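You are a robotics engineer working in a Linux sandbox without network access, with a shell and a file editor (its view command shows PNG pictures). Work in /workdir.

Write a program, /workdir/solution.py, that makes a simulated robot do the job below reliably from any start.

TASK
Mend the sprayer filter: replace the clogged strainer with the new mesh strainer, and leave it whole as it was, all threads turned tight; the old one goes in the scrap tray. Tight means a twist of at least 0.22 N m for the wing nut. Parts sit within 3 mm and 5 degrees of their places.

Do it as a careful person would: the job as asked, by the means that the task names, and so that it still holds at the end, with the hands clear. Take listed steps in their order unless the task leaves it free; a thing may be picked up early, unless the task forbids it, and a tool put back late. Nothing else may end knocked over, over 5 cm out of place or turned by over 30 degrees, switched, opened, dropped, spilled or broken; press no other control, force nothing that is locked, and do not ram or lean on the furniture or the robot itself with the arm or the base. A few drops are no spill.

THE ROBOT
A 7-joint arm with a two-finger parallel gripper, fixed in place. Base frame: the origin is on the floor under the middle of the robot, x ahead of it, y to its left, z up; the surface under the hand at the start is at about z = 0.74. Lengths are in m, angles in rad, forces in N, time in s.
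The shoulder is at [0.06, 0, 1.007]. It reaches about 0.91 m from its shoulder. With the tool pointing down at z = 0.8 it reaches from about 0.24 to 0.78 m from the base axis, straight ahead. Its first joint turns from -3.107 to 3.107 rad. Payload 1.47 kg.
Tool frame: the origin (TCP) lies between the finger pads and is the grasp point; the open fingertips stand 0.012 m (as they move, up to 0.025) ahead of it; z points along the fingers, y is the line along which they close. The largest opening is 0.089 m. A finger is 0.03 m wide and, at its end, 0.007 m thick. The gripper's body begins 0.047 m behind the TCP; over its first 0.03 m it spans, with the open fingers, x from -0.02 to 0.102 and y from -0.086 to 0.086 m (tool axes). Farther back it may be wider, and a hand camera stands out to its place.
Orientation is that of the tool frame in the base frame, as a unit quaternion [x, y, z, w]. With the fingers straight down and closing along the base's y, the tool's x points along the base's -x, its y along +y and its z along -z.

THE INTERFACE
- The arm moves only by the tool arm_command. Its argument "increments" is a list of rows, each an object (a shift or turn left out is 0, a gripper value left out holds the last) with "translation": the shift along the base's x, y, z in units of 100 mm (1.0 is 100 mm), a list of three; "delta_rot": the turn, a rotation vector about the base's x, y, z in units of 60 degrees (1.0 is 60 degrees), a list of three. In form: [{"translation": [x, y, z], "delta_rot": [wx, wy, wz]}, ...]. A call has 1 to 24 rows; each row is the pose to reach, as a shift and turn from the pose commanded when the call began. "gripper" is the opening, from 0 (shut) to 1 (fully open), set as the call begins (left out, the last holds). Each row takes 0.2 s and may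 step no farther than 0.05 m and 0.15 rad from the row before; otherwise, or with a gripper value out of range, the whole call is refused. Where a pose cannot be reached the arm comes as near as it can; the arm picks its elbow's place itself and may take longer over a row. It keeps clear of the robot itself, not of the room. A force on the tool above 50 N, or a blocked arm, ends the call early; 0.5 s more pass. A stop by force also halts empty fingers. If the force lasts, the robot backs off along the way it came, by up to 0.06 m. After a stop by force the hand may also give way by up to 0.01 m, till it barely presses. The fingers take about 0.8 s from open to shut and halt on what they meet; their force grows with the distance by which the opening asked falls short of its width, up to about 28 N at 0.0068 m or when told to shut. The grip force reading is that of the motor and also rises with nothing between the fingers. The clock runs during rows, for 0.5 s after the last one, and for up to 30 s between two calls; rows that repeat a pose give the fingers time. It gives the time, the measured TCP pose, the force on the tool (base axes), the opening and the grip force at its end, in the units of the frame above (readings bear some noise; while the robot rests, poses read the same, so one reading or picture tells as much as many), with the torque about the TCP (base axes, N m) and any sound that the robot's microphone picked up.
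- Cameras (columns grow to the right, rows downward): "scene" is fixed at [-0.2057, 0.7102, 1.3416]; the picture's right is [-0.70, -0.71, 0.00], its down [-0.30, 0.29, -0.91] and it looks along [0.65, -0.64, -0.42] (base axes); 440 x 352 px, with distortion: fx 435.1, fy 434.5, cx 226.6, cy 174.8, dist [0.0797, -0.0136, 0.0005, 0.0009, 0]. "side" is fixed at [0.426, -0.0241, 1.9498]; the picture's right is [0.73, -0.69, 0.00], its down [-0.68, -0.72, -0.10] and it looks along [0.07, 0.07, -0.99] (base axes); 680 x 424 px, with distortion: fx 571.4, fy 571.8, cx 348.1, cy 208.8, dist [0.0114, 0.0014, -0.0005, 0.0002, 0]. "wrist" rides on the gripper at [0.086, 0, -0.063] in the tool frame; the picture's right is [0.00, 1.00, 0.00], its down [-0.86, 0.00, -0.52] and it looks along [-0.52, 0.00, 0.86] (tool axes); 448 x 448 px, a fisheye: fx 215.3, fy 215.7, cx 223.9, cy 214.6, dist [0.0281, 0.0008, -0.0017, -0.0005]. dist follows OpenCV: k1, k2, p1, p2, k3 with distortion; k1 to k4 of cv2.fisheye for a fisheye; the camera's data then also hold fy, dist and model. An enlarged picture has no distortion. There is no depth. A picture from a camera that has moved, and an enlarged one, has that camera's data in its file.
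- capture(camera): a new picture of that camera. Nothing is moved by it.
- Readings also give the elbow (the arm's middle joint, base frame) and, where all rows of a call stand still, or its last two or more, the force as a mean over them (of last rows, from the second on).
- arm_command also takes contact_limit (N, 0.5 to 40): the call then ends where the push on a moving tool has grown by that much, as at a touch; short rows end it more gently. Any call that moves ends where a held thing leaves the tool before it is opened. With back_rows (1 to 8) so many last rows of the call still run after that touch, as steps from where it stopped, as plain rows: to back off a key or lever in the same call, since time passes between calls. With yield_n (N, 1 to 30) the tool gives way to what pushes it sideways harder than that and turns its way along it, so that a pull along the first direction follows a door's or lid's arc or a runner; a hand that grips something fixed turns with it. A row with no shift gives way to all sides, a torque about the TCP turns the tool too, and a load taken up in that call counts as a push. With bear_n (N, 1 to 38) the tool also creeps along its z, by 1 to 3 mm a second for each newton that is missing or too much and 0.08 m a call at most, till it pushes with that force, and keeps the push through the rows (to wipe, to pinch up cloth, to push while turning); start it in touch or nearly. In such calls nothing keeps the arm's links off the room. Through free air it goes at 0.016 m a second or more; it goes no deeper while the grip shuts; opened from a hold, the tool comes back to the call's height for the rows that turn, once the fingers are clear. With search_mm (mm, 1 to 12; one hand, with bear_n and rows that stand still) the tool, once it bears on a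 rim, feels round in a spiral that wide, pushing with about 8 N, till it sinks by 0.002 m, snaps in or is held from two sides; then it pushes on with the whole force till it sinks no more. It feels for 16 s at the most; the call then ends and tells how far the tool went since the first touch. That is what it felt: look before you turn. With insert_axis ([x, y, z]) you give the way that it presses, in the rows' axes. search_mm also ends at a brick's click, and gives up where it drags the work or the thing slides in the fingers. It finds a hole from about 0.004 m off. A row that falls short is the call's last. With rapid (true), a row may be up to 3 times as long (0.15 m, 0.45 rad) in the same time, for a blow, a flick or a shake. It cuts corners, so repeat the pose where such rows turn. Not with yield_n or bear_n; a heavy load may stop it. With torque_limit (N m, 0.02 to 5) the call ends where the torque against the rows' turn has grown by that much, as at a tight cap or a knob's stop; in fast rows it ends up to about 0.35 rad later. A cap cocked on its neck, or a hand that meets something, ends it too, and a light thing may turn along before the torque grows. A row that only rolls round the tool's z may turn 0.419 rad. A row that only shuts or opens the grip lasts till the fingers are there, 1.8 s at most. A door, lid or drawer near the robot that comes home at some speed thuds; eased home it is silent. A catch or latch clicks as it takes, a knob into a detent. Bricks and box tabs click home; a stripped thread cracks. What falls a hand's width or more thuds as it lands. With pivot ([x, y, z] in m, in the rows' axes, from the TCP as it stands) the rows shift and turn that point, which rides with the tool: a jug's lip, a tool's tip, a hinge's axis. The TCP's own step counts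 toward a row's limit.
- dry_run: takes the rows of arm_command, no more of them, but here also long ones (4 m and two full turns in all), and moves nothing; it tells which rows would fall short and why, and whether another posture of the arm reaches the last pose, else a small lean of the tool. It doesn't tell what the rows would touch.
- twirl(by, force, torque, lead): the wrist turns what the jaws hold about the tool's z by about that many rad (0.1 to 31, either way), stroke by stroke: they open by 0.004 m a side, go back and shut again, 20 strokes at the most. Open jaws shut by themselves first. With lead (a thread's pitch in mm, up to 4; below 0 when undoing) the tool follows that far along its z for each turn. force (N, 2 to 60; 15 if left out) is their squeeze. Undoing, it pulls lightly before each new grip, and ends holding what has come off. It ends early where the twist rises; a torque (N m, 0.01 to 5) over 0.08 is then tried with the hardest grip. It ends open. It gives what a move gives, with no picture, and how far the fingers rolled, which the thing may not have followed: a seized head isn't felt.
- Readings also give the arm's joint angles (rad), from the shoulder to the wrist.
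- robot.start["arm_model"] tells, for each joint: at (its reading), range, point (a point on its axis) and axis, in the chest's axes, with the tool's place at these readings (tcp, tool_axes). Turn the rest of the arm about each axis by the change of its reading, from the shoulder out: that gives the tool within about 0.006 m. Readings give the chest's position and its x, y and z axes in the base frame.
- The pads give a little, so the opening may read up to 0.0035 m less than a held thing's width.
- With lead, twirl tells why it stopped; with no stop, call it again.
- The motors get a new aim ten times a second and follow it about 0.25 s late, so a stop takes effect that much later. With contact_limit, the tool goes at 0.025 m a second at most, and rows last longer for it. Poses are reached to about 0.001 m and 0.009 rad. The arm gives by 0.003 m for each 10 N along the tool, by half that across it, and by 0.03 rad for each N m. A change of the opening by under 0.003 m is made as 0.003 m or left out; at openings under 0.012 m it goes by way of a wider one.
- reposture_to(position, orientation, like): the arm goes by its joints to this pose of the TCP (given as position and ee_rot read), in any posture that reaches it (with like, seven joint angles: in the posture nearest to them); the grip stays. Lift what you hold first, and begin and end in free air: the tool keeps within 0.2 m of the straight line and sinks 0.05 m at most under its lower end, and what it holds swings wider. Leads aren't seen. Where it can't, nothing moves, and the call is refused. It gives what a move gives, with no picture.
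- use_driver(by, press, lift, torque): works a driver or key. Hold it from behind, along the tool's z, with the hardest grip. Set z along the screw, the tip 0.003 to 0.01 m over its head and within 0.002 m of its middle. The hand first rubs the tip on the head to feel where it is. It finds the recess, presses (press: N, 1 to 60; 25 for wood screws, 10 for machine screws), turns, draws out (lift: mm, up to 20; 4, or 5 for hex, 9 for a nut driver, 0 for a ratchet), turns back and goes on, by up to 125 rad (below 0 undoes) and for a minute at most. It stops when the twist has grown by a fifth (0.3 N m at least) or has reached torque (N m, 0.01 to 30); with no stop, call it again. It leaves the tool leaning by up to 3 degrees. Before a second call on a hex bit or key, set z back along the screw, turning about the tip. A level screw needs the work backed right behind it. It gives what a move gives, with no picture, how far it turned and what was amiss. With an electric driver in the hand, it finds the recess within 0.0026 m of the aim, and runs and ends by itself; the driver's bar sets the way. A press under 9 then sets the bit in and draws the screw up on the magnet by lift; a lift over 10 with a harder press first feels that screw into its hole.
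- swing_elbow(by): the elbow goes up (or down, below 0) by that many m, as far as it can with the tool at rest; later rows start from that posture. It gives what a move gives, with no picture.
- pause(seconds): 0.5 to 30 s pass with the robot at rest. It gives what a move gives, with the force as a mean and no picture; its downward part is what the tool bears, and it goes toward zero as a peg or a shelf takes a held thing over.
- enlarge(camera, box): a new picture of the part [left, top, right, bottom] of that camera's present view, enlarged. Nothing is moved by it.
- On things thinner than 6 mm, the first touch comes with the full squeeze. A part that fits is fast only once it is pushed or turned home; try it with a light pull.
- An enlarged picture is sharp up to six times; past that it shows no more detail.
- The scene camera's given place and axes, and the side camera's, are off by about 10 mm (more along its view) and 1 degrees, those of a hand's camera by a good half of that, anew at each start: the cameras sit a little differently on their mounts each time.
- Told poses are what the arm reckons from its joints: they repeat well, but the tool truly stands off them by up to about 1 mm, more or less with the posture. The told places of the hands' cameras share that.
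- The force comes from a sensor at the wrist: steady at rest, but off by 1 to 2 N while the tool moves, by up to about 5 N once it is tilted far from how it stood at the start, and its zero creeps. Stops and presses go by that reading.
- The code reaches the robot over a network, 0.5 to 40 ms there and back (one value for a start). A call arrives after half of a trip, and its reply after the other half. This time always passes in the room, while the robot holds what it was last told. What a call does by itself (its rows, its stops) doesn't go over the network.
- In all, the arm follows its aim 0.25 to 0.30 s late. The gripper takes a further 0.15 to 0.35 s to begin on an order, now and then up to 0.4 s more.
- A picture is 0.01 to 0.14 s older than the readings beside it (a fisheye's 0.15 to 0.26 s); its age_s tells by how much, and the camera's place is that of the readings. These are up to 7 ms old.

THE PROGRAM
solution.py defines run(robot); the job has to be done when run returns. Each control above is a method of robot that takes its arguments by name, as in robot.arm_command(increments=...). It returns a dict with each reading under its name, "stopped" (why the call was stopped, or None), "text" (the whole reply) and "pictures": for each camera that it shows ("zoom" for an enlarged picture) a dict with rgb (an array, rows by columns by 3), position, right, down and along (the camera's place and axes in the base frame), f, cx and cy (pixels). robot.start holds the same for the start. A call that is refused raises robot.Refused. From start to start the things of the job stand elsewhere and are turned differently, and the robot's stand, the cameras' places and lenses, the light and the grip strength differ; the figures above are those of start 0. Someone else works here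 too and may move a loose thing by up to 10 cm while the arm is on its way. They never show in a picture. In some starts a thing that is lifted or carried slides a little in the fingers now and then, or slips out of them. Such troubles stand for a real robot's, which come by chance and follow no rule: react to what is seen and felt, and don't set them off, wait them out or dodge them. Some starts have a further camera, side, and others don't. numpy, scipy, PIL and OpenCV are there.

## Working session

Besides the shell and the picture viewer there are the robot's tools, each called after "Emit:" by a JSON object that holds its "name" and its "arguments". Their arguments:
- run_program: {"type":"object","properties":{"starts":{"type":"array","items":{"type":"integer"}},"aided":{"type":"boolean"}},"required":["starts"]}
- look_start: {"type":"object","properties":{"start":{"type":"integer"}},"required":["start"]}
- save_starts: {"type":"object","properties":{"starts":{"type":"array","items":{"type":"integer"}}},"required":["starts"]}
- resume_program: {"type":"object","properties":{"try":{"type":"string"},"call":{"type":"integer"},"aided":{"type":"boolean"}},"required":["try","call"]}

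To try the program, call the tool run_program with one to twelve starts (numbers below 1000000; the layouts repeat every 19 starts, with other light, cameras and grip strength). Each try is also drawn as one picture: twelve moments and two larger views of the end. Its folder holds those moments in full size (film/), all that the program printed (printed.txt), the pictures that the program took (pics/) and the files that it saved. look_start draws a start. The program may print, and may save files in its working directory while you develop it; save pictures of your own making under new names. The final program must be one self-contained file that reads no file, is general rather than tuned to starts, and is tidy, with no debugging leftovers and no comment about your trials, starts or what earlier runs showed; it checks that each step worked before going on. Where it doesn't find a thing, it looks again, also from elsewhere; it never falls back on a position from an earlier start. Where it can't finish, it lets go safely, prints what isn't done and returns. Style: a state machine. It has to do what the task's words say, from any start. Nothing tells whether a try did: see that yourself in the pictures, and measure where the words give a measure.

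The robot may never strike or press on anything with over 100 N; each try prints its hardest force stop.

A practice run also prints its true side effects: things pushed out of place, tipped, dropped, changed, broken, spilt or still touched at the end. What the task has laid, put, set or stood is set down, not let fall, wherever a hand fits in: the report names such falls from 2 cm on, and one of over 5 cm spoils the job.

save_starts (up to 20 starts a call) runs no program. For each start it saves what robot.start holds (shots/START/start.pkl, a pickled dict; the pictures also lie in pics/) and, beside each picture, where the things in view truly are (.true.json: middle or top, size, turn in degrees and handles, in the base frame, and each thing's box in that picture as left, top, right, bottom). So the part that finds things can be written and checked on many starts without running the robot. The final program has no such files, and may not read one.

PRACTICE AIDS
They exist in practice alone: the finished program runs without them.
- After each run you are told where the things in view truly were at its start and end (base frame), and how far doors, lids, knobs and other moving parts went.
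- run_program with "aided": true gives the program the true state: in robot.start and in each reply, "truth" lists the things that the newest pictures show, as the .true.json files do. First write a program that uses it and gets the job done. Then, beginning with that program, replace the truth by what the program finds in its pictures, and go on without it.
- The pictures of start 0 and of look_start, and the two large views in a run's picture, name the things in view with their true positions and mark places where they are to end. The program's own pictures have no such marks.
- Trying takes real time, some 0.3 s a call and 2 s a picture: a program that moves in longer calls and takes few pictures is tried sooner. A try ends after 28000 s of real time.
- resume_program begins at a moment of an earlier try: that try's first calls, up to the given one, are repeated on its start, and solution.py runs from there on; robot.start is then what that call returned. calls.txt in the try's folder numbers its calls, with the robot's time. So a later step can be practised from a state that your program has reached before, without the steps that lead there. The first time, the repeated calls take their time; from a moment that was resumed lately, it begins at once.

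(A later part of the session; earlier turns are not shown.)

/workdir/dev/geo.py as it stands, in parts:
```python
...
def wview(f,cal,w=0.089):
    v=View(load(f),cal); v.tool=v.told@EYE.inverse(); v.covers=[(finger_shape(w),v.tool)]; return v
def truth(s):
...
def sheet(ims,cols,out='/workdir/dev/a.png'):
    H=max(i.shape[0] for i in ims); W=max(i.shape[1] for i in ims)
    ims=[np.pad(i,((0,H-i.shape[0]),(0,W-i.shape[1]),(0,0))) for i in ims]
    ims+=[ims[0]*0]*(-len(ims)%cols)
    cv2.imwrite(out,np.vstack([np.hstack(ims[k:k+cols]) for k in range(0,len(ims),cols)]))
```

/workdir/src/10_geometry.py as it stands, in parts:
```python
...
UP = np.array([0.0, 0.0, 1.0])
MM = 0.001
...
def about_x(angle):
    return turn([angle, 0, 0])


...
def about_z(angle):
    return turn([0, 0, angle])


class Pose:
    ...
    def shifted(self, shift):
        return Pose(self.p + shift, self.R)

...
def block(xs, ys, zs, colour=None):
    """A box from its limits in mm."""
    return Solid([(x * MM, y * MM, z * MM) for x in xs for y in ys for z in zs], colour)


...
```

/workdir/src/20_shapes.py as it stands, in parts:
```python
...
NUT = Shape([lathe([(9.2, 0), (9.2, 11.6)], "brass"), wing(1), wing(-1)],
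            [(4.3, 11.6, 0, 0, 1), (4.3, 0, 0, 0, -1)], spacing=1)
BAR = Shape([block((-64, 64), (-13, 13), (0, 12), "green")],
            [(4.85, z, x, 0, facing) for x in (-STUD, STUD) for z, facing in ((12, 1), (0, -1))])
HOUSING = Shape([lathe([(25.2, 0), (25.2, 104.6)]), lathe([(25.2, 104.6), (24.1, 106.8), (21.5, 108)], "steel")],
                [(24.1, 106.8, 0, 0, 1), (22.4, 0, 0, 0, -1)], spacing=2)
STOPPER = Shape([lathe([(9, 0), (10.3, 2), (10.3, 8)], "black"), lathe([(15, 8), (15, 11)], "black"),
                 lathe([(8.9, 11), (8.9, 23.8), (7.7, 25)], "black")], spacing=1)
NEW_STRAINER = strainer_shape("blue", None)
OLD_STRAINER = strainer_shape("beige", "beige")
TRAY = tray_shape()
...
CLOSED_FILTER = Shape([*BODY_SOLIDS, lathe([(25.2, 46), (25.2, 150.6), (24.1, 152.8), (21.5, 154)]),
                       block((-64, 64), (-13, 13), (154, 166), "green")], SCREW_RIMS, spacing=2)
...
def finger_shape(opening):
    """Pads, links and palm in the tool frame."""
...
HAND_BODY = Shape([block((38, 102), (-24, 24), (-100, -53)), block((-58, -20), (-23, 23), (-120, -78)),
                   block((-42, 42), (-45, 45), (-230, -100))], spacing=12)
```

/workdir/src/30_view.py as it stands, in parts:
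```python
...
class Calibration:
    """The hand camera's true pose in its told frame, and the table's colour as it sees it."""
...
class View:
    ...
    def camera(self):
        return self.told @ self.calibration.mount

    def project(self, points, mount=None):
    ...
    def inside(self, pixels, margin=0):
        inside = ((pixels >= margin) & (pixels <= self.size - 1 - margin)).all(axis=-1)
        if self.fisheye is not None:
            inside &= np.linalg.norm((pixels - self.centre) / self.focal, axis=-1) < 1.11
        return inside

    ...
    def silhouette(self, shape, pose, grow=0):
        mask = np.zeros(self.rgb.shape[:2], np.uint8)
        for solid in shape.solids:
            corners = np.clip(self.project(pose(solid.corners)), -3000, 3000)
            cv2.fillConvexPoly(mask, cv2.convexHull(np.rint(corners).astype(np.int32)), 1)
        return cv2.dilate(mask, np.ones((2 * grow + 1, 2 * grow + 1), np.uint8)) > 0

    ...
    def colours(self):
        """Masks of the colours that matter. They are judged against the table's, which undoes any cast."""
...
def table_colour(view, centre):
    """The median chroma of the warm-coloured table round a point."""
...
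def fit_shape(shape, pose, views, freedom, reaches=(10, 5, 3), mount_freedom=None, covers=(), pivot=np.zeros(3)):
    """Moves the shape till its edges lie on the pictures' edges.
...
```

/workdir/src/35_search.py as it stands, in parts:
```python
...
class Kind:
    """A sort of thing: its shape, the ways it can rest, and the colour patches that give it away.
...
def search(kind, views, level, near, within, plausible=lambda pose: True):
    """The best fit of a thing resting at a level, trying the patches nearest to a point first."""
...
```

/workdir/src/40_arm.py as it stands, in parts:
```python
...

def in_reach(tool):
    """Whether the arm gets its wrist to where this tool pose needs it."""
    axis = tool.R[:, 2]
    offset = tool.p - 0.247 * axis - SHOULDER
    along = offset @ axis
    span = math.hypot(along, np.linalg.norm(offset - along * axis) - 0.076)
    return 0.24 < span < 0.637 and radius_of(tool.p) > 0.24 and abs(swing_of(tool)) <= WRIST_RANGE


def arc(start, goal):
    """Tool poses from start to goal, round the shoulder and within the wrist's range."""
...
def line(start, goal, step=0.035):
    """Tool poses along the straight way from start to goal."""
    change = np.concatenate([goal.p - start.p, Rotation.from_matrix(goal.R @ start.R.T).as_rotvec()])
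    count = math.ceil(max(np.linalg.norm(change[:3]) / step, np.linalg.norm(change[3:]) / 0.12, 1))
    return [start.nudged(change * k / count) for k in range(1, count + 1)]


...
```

```bash
cd /workdir && cat > src/37_kinds.py <<'EOF'
class Grip:
    """How an upright part is taken: the TCP's height over its foot, its width, the opening to go in with."""

    def __init__(self, height, width, opening):
        self.height, self.width, self.opening = height * MM, width * MM, opening * MM


class PartKind(Kind):
    """A kind of loose part. side is the Grip for when it lies; its height is then measured along the part."""

    def __init__(self, *kind, grip, side):
        super().__init__(*kind)
        self.grip, self.side = grip, side


def lying(degrees, rolled=0):
    return about_x(math.radians(degrees)) @ about_z(math.radians(rolled))


STRAINER_GRIPS = {"grip": Grip(80, 28, 50), "side": Grip(54, 27, 50)}
FILTER = Kind("filter", CLOSED_FILTER, "green", [(0, 0, 30)], 9000, math.pi)
SCRAP_TRAY = Kind("scrap tray", TRAY, "red", [(0, 0, 25)], 22000, math.pi)
MESH_STRAINER = PartKind("mesh strainer", NEW_STRAINER, "blue", [(0, 0, 73), (0, 0, 3)], 400, 0, [lying(90)],
                         **STRAINER_GRIPS)
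CLOGGED_STRAINER = PartKind("clogged strainer", OLD_STRAINER, "beige", [(0, 0, 73), (0, 0, 38)], 900, 0, [lying(90)],
                            **STRAINER_GRIPS)
STRAINER_STOPPER = PartKind("stopper", STOPPER, "black", [(0, 0, 14)], 700, 0, [lying(58), lying(117), lying(180)],
                            grip=Grip(38, 17.8, 40), side=Grip(9.5, 30, 50))
FILTER_HOUSING = PartKind("housing", HOUSING, "steel", [(0, 0, 107), (0, 0, 54)], 1700, 0, [lying(90), lying(180)],
                          grip=Grip(97, 50.7, 74), side=Grip(70, 50.7, 74))
CLAMP_BAR = PartKind("clamp bar", BAR, "green", [(0, 0, 10)], 3300, math.pi, [lying(90)],
                     grip=Grip(26.8, 26, 48), side=Grip(6, 12, 34))
WING_NUT = PartKind("wing nut", NUT, "brass", [(0, 0, 12)], 520, math.pi, [lying(90), lying(117), lying(180)],
                    grip=Grip(27.5, 18.5, 36), side=Grip(18, 40.5, 60))
EOF
cat > src/50_bench.py <<'EOF'
# ---------------------------------------------------------------- room on the bench


@functools.cache
def hand_points(opening):
    """Points along the edges of the whole hand, in the tool frame."""
    fingers = finger_shape(opening)
    return np.vstack([fingers.corners, fingers.points[::2], HAND_BODY.corners, HAND_BODY.points[::2]])


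def disc(radius):
    return cv2.getStructuringElement(cv2.MORPH_ELLIPSE, (2 * radius + 1, 2 * radius + 1))


class Bench:
    """A map of the table: where it is bare, and how high whatever else stands on it may reach."""

    CELL, COUNT = 6 * MM, 220
    MARGINS = (0, 1, 2, 3, 4, 6, 8)

    def __init__(self, centre, views, known):
        """Carves away the space through which the table shows; the known (shape, pose) are left out."""
        self.level = centre[2]
        self.origin = centre[:2] - self.CELL * self.COUNT / 2
        steps = np.arange(self.COUNT) * self.CELL
        self.spots = self.origin + np.stack(np.meshgrid(steps, steps, indexing="ij"), axis=-1)
        heights = self.level + np.arange(0, 0.29, 0.012)
        filled = np.ones((len(heights), self.COUNT, self.COUNT), bool)
        sightings = np.zeros((self.COUNT, self.COUNT), int)
        for view in views:
            free = self.free_depth(view, known)
            sightings += self.seen_through(view, free, np.dstack([self.spots, np.full_like(sightings, self.level, float)]))
            layers, rows, columns = np.nonzero(filled)
            points = np.column_stack([self.spots[rows, columns], heights[layers]])
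            filled[layers, rows, columns] = ~self.seen_through(view, free, points)
        labels, _ = ndimage.label(ndimage.binary_opening(sightings >= 2, iterations=2))
        self.bare = labels == np.bincount(labels[labels > 0]).argmax()
        self.top = cv2.fillConvexPoly(np.zeros(self.bare.shape, np.uint8),
                                      cv2.convexHull(cv2.findNonZero(self.bare.astype(np.uint8))), 1) > 0
        self.inland = ndimage.distance_transform_edt(self.top) * self.CELL
        standing = ndimage.binary_opening(filled.any(axis=0) & (self.inland > 0.02))
        grounded = ndimage.binary_opening(filled[0] & standing)
        labels, _ = ndimage.label(standing)
        standing = np.isin(labels, np.unique(labels[grounded])) & standing
        self.fixed = np.where(standing, (filled * heights[:, None, None]).max(axis=0) + 0.012, 0).astype(np.float32)

    @staticmethod
    def free_depth(view, known):
        depth = np.where(ndimage.binary_opening(view.colours["wood"], np.ones((3, 3))), np.inf, 0)
        for shape, pose in known:
            far = np.linalg.norm(pose(shape.corners) - view.camera.p, axis=1).max() + 0.015
            patch = view.silhouette(shape, pose, 4) & view.unobstructed
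            depth[patch] = np.maximum(depth[patch], far)
        return depth

    @staticmethod
    def seen_through(view, free, points):
        pixels = view.project(points)
        return view.inside(pixels) & (np.linalg.norm(points - view.camera.p, axis=-1) < free[view.cells(pixels)])

    def cells(self, points):
        whole = np.clip(np.rint((np.asarray(points)[..., :2] - self.origin) / self.CELL), 0, self.COUNT - 1).astype(int)
        return whole[..., 0], whole[..., 1]

    def relief(self, things):
        """The heights of everything with the given (shape, pose) added, spread by each of the margins."""
        heights = self.fixed.copy()
        for shape, pose in things:
            for solid in shape.solids:
                corners = pose(solid.corners)
                outline = cv2.convexHull(np.column_stack(self.cells(corners)[::-1]).astype(np.int32))
                heights = np.maximum(heights, cv2.fillConvexPoly(np.zeros_like(heights), outline, corners[:, 2].max()))
        return np.array([cv2.dilate(heights, disc(margin)) for margin in self.MARGINS])

    def clearance(self, relief, points):
        """How far the nearest of each set of points keeps from the relief; below zero if it dips in."""
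        rows, columns = self.cells(points)
        gaps = points[..., 2] - relief[:, rows, columns]
        margins = np.reshape(self.MARGINS, (-1, *[1] * rows.ndim)) * self.CELL
        return np.minimum(gaps, margins).max(axis=0).min(axis=-1)

    def route(self, relief, start, goal, points):
        """Tool poses from start to goal that lift the given points (tool frame) over everything between."""
        way = [start, *arc(start, goal)]
        floor = np.maximum(relief[3], self.level)
        needs = []
        for tool in way:
            placed = tool(points)
            needs.append(tool.p[2] + max(0, (floor[self.cells(placed)] - placed[:, 2]).max() + 0.018))
        counts = np.arange(len(way))
        heights = (np.array(needs) - 0.02 * np.maximum(np.abs(counts[:, None] - counts) - 1, 0)).max(axis=1)
        heights = np.minimum(np.maximum.accumulate(heights), np.maximum.accumulate(heights[::-1])[::-1])
        poses = [start]
        for tool, height in zip(way, heights):
            lifted = tool.shifted(UP * (height - tool.p[2]))
            while lifted.p[2] > tool.p[2] and not in_reach(lifted, spare=0.004):
                lifted = lifted.shifted(-0.004 * UP)
            poses += line(poses[-1], lifted, 0.045)
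        poses += line(poses[-1], goal)
        return [pose for before, pose in zip(poses, poses[1:])
                if not (np.allclose(before.p, pose.p, atol=1e-5) and np.allclose(before.R, pose.R, atol=1e-5))] or [goal]
EOF
python3 - <<'EOF'
s=open('/workdir/src/40_arm.py').read()
s=s.replace("def in_reach(tool):","def in_reach(tool, spare=0.012):").replace("0.24 < span < 0.637","0.24 < span < 0.649 - spare")
s=s.replace("np.linalg.norm(change[3:]) / 0.12, 1))","np.linalg.norm(change[3:]) / 0.145, 1))")
open('/workdir/src/40_arm.py','w').write(s)
s=open('/workdir/src/20_shapes.py').read()
s=s.replace("block((-42, 42), (-45, 45), (-230, -100))]","block((-42, 42), (-45, 45), (-290, -100))]")
open('/workdir/src/20_shapes.py','w').write(s)
EOF
cat > dev/t10.py <<'EOF'
exec(open('/workdir/dev/geo.py').read())
ims=[]
for s in (0,1,4,6,7,9):
    th=truth(s); cal=Calibration()
    V=[wview(f,cal) for f in sorted(glob.glob(f'runs/016_start{s}/pics/*wrist.png'))[0:7]]
    cal.wood=table_colour(V[1],th['clamp bar'].p)
    f=search(FILTER,V[1:2],0.74,th['clamp bar'].p,1)
    f=fit_shape(CLOSED_FILTER,f.pose,V,[.01,.01,0,0,0,.03],(8,5,3),[.006]*3+[.01]*3); cal.mount=f.mount
    n=search(MESH_STRAINER,V,0.74,f.pose.p,1); t=search(SCRAP_TRAY,V,0.74,f.pose.p,1)
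    known=[(CLOSED_FILTER,f.pose),(NEW_STRAINER,n.pose),(TRAY,t.pose)]
    t0=time.time(); b=Bench(f.pose.p,V,known); print(s,(f.pose.p-th['clamp bar'].p)*1000,n.quality,(n.pose(MESH_STRAINER.middle)-th['mesh strainer'](MESH_STRAINER.middle))*1000,time.time()-t0)
    H=b.relief(known)[0]
    im=cv2.applyColorMap(np.clip((H-0.74)/0.3*255,0,255).astype(np.uint8),cv2.COLORMAP_JET); im[H==0]=0; im[(H==0)&b.top]=60; im[(H==0)&b.bare]=130
    ims.append(cv2.resize(im[::-1,::-1],None,fx=2,fy=2,interpolation=cv2.INTER_NEAREST))
sheet(ims,3)
print(len(hand_points(0.05)))
EOF
python3 dev/t10.py
```

```text
0 [0.142  1.2252 0.491 ] 0.8350127412692346 [ 0.2184  1.8428 -0.7276] 1.3165900707244873
1 [-3.1159 -1.5054 -0.4385] 0.8659169196794003 [-3.6062 -0.3301 -0.6015] 1.2415289878845215
4 [ 0.698  -0.4502  0.1791] 0.7261225561560745 [ 0.8966  0.422  -0.2451] 1.2236065864562988
6 [-1.0617 -1.3208  0.151 ] 0.8259934394084132 [-0.889  -0.8186 -0.7516] 1.2122581005096436
7 [0.4896 0.3531 0.1162] 0.8421183549973774 [ 0.2149  0.6555 -0.616 ] 1.224287748336792
9 [-1.2693 -0.0235 -0.2699] 0.8027704582045584 [-1.4747  0.2552 -0.4182] 1.302076816558838
335
```

```bash
cd /workdir && ls -la . src dev && cat src/00_head.py src/10_geometry.py src/20_shapes.py
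```

```text
.:
total 56
drwxr-xr-x  8 agent agent  4096 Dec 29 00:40 .
drwxr-xr-x 22 root  root   4096 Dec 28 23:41 ..
drwxr-xr-x  2 agent agent  4096 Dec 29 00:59 dev
drwxr-xr-x  2 agent agent  4096 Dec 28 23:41 pics
drwxr-xr-x 40 agent agent  4096 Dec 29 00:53 runs
drwxr-xr-x 21 agent agent  4096 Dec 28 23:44 shots
-rw-r--r--  1 agent agent 23337 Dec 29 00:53 solution.py
drwxr-xr-x  2 agent agent  4096 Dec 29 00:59 src
drwxr-xr-x  3 agent agent  4096 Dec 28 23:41 start0

dev:
total 10168
drwxr-xr-x 2 agent agent    4096 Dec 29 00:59 .
drwxr-xr-x 8 agent agent    4096 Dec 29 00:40 ..
-rw-r--r-- 1 agent agent   73060 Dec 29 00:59 a.png
-rw-r--r-- 1 agent agent    3730 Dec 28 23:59 base.py
-rwxr-xr-x 1 agent agent     336 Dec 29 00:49 build.sh
-rw-r--r-- 1 agent agent    2408 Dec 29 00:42 cal.pkl
-rw-r--r-- 1 agent agent    2499 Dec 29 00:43 cal2.pkl
-rw-r--r-- 1 agent agent    1100 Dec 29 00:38 e1.py
-rw-r--r-- 1 agent agent     988 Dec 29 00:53 e2.py
-rw-r--r-- 1 agent agent    1215 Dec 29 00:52 e3.py
-rw-r--r-- 1 agent agent    1826 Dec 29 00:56 geo.py
-rw-r--r-- 1 agent agent     540 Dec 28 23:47 mont.py
-rw-r--r-- 1 agent agent     278 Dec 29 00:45 mount0.pkl
-rw-r--r-- 1 agent agent 4615540 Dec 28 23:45 s.png
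-rw-r--r-- 1 agent agent     692 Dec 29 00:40 t1.py
-rw-r--r-- 1 agent agent    1060 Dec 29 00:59 t10.py
-rw-r--r-- 1 agent agent    3089 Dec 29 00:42 t2.py
-rw-r--r-- 1 agent agent    1588 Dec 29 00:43 t3.py
-rw-r--r-- 1 agent agent    3712 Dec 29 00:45 t4.py
-rw-r--r-- 1 agent agent    1268 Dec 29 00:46 t5.py
-rw-r--r-- 1 agent agent     664 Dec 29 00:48 t6.py
-rw-r--r-- 1 agent agent    1437 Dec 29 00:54 t7.py
-rw-r--r-- 1 agent agent    2470 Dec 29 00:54 t8.py
-rw-r--r-- 1 agent agent     932 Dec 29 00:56 t9.py
-rw-r--r-- 1 agent agent 5630114 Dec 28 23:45 w.png

src:
total 64
drwxr-xr-x 2 agent agent  4096 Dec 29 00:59 .
drwxr-xr-x 8 agent agent  4096 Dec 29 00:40 ..
-rw-r--r-- 1 agent agent   503 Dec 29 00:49 00_head.py
-rw-r--r-- 1 agent agent  7561 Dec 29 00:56 10_geometry.py
-rw-r--r-- 1 agent agent  3308 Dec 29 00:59 20_shapes.py
-rw-r--r-- 1 agent agent 10443 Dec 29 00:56 30_view.py
-rw-r--r-- 1 agent agent  5619 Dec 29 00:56 35_search.py
-rw-r--r-- 1 agent agent  1883 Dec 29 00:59 37_kinds.py
-rw-r--r-- 1 agent agent  6679 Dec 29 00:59 40_arm.py
-rw-r--r-- 1 agent agent  5485 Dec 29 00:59 50_bench.py
"""Mends the sprayer filter: takes it apart, scraps the clogged strainer, fits the new one, closes it.

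The parts are known by their shapes and colours. Their places are found by fitting these shapes to the
hand camera's pictures, before every grip and again while they are held. The job itself is the state
machine in class Job.
"""
import functools
import math

import cv2
import numpy as np
from scipy import ndimage
from scipy.spatial import ConvexHull
from scipy.spatial.transform import Rotation

# ---------------------------------------------------------------- geometry

UP = np.array([0.0, 0.0, 1.0])
MM = 0.001


def unit(v):
    return v / (np.linalg.norm(v, axis=-1, keepdims=True) + 1e-12)


def wrap(angle, period=2 * math.pi):
    return (angle + period / 2) % period - period / 2


def turn(vector):
    return Rotation.from_rotvec(vector).as_matrix()


def about_x(angle):
    return turn([angle, 0, 0])


def about_y(angle):
    return turn([0, angle, 0])


def about_z(angle):
    return turn([0, 0, angle])


class Pose:
    """A rigid placement: x -> R x + p."""

    def __init__(self, p=(0, 0, 0), R=None):
        self.p = np.array(p, float)
        self.R = np.eye(3) if R is None else np.array(R, float)

    def __matmul__(self, other):
        return Pose(self.R @ other.p + self.p, self.R @ other.R)

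    def __call__(self, points):
        return np.asarray(points) @ self.R.T + self.p

    def inverse(self):
        return Pose(-self.R.T @ self.p, self.R.T)

    def shifted(self, shift):
        return Pose(self.p + shift, self.R)

    def nudged(self, step):
        """Shifted by step[:3] and turned about its own origin by step[3:], in the outer axes."""
        return Pose(self.p + step[:3], turn(step[3:]) @ self.R)

    @property
    def yaw(self):
        return math.atan2(self.R[1, 0], self.R[0, 0])

    @property
    def tilt(self):
        return math.acos(np.clip(self.R[2, 2], -1, 1))


class Solid:
    """A convex solid: its corners, face planes and edges with the normals on their two sides."""

    def __init__(self, corners, colour=None):
        self.corners = np.array(corners, float)
        self.colour = colour
        hull = ConvexHull(self.corners)
        self.planes = np.unique(hull.equations.round(7), axis=0)
        self.triangles, self.normals = self.corners[hull.simplices], hull.equations[:, :3]
        self.edges = []
        for face, (simplex, neighbours) in enumerate(zip(hull.simplices, hull.neighbors)):
            for k, other in enumerate(neighbours):
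                one, two = hull.equations[face, :3], hull.equations[other, :3]
                if other > face and one @ two < 0.99999:
                    ends = self.corners[np.delete(simplex, k)]
                    self.edges.append((ends[0], ends[1], one, two, one @ two < 0.6))

    def scatter(self, density):
        """Points strewn over the faces, so many to the square metre, and their normals."""
        first, second, third = self.triangles.transpose(1, 0, 2)
        areas = np.linalg.norm(np.cross(second - first, third - first), axis=1) / 2
        chance = np.random.default_rng(0)
        faces = chance.choice(len(areas), math.ceil(areas.sum() * density), p=areas / areas.sum())
        shares = chance.dirichlet([1, 1, 1], len(faces))
        return (self.triangles[faces] * shares[..., None]).sum(axis=1), self.normals[faces]

    def hides(self, points, eye):
        """Which points have this solid between them and the eye."""
        height = points @ self.planes[:, :3].T + self.planes[:, 3] + 0.25 * MM
        rate = (eye - points) @ self.planes[:, :3].T
        with np.errstate(divide="ignore", invalid="ignore"):
            crossing = -height / rate
        enter = np.where(rate < 0, crossing, 0).max(axis=1)
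        leave = np.where(rate >= 0, crossing, 1).min(axis=1)
        return enter < leave

    def distance(self, points):
        """A lower bound of the points' distance from the solid; below zero inside it."""
        return (points @ self.planes[:, :3].T + self.planes[:, 3]).max(axis=1)


def circle(radius, z, x=0.0, y=0.0, count=32):
    angles = np.arange(count) * 2 * math.pi / count
    return MM * np.column_stack([x + radius * np.cos(angles), y + radius * np.sin(angles), np.full(count, z)])


def lathe(profile, colour=None, x=0.0, y=0.0):
    """A turned solid from (radius, z) pairs in mm."""
    return Solid(np.vstack([circle(radius, z, x, y) for radius, z in profile]), colour)


def block(xs, ys, zs, colour=None):
    """A box from its limits in mm."""
    return Solid([(x * MM, y * MM, z * MM) for x in xs for y in ys for z in zs], colour)


class Shape:
    """Solids with rims (radius, z, x, y, facing) drawn on them, and points along all their edges."""

    def __init__(self, solids, rims=(), spacing=1.5):
        self.solids, self.rims = list(solids), list(rims)
        self.corners = np.vstack([solid.corners for solid in self.solids])
        edges = [edge for solid in self.solids for edge in solid.edges]
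        for radius, z, x, y, facing in rims:
            ring = circle(radius, z, x, y)
            edges += [(a, b, facing * UP, facing * UP, True) for a, b in zip(ring, np.roll(ring, 1, axis=0))]
        samples = []
        for a, b, one, two, sharp in edges:
            count = max(1, round(np.linalg.norm(b - a) / (spacing * MM)))
            along = unit(b - a)
            samples += [(*(a + (b - a) * (k + 0.5) / count), *along, *one, *two, sharp) for k in range(count)]
        table = np.array(samples, float)
        self.points, self.tangents = table[:, 0:3], table[:, 3:6]
        self.sides = table[:, 6:9], table[:, 9:12]
        self.sharp = table[:, 12] > 0

    def hides(self, points, eye):
        hidden = np.zeros(len(points), bool)
        for solid in self.solids:
            hidden |= solid.hides(points, eye)
        return hidden

    def distance(self, points):
        return np.min([solid.distance(points) for solid in self.solids], axis=0)

    def hidden(self, points, pose, eye, covers):
        """Which of its own points are behind the shape itself or one of the covers (shape, pose)."""
        hidden = self.hides(points, pose.inverse()(eye))
        for shape, place in covers:
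            back = place.inverse()
            hidden |= shape.hides(back(pose(points)), back(eye))
        return hidden

    def outline(self, pose, eye, covers=()):
        """The edge points (own frame) and tangents that show from the eye."""
        one, two = (((pose.inverse()(eye) - self.points) * side).sum(axis=1) > 0 for side in self.sides)
        chosen = np.flatnonzero((one ^ two) | (self.sharp & one))
        chosen = chosen[~self.hidden(self.points[chosen], pose, eye, covers)]
        return self.points[chosen], self.tangents[chosen]

    def paint(self):
        """Points on the coloured faces but not in their holes, with their normals and colours."""
        solids = [solid for solid in self.solids if solid.colour]
        density = 900 / np.ptp(self.corners, axis=0).max() ** 2 / len(solids) ** 0.5
        strewn = [solid.scatter(density) for solid in solids]
        points, normals = (np.vstack(column) for column in zip(*strewn))
        colours = np.concatenate([[solid.colour] * len(spots) for solid, (spots, _) in zip(solids, strewn)])
        keep = np.ones(len(points), bool)
        for radius, z, x, y, _ in self.rims:
            offset = points / MM - [x, y, z]
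            keep &= (np.hypot(offset[:, 0], offset[:, 1]) > radius) | (np.abs(offset[:, 2]) > 0.5)
        return points[keep], normals[keep], colours[keep]

    def skin(self, pose, eye, covers=()):
        """The painted points (own frame) that face the eye, and their colours."""
        points, normals, colours = self.paint
        chosen = np.flatnonzero((unit(pose.inverse()(eye) - points) * normals).sum(axis=1) > 0.4)
        chosen = chosen[::len(chosen) // 150 + 1]
        chosen = chosen[~self.hidden(points[chosen], pose, eye, covers)]
        return points[chosen], colours[chosen]
# ---------------------------------------------------------------- shapes (mm, origin at the foot)

STUD = 48
STUD_TOP = 182.5 * MM
BAR_TOP = 166 * MM


def wing(side):
    profile = [(6.6, 11.6), (9.0, 1.0), (18.8, 9.8), (20.4, 22.8), (18.0, 24.6), (12.2, 25.4)]
    return Solid([(side * x * MM, y * MM, z * MM) for x, z in profile for y in (-2.1, 2.1)], "brass")


def strainer_shape(ring_colour, mesh_colour):
    return Shape([lathe([(14, 0), (14, 7.2)], ring_colour), lathe([(14, 68.8), (14, 76)], ring_colour),
                  lathe([(13.4, 7.2), (13.4, 68.8)], mesh_colour)], [(10.5, 76, 0, 0, 1), (10.5, 0, 0, 0, -1)])


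def tray_shape():
    corners = [circle(11, z, x, y, 16) for x in (-74, 74) for y in (-54, 54) for z in (0, 40)]
    return Shape([Solid(np.vstack(corners), "red")], spacing=4)


NUT = Shape([lathe([(9.2, 0), (9.2, 11.6)], "brass"), wing(1), wing(-1)],
            [(4.3, 11.6, 0, 0, 1), (4.3, 0, 0, 0, -1)], spacing=1)
BAR = Shape([block((-64, 64), (-13, 13), (0, 12), "green")],
            [(4.85, z, x, 0, facing) for x in (-STUD, STUD) for z, facing in ((12, 1), (0, -1))])
HOUSING = Shape([lathe([(25.2, 0), (25.2, 104.6)]), lathe([(25.2, 104.6), (24.1, 106.8), (21.5, 108)], "steel")],
                [(24.1, 106.8, 0, 0, 1), (22.4, 0, 0, 0, -1)], spacing=2)
STOPPER = Shape([lathe([(9, 0), (10.3, 2), (10.3, 8)], "black"), lathe([(15, 8), (15, 11)], "black"),
                 lathe([(8.9, 11), (8.9, 23.8), (7.7, 25)], "black")], spacing=1)
NEW_STRAINER = strainer_shape("blue", None)
OLD_STRAINER = strainer_shape("beige", "beige")
TRAY = tray_shape()

SCREW_RIMS = [(3.9, 5.3, x, y, 1) for x in (-86, 86) for y in (-46, 46)]
BODY_SOLIDS = [block((-99, 99), (-59, 59), (0, 5), "green"), block((-62.5, 62.5), (-34, 34), (5, 46)),
               *(lathe([(4, 46), (4, 180.8), (2.95, 182.3)], x=x) for x in (-STUD, STUD))]
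BARE_FILTER = Shape([*BODY_SOLIDS, lathe([(21.4, 46), (21.4, 52)]), lathe([(9.3, 52), (9.3, 96), (5.5, 101)], "black")],
                    SCREW_RIMS, spacing=2)
CLOSED_FILTER = Shape([*BODY_SOLIDS, lathe([(25.2, 46), (25.2, 150.6), (24.1, 152.8), (21.5, 154)]),
                       block((-64, 64), (-13, 13), (154, 166), "green")], SCREW_RIMS, spacing=2)


def fingertip(opening):
    """How far the fingertips stand ahead of the TCP; they swing back as they open."""
    return MM * np.interp(opening / MM, [0, 19, 28, 40, 51, 70, 89], [24.2, 25.1, 24.8, 24.1, 22.5, 18.6, 12.2])


@functools.cache
def finger_shape(opening):
    """Pads, links and palm in the tool frame."""
    tip, half = fingertip(opening) / MM, opening / MM / 2
    pad = [(half, tip), (half + 7, tip), (half, tip - 40), (half + 14, tip - 40)]
    link = [(half + 3, tip - 36), (half + 20, tip - 36), (10, -47), (46 + 0.85 * half, -47), (46 + 0.85 * half, -72)]
    solids = [Solid([(x * MM, side * y * MM, z * MM) for y, z in profile for x in (-15, 15)])
              for profile in (pad, link) for side in (-1, 1)]
    palm = [(x * a * MM, y * MM, z * MM) for a, z in ((21, -47), (40, -100)) for x in (-1, 1) for y in (-43, 43)]
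    return Shape([*solids, Solid(palm)], spacing=8)


HAND_BODY = Shape([block((38, 102), (-24, 24), (-100, -53)), block((-58, -20), (-23, 23), (-120, -78)),
                   block((-42, 42), (-45, 45), (-290, -100))], spacing=12)
```

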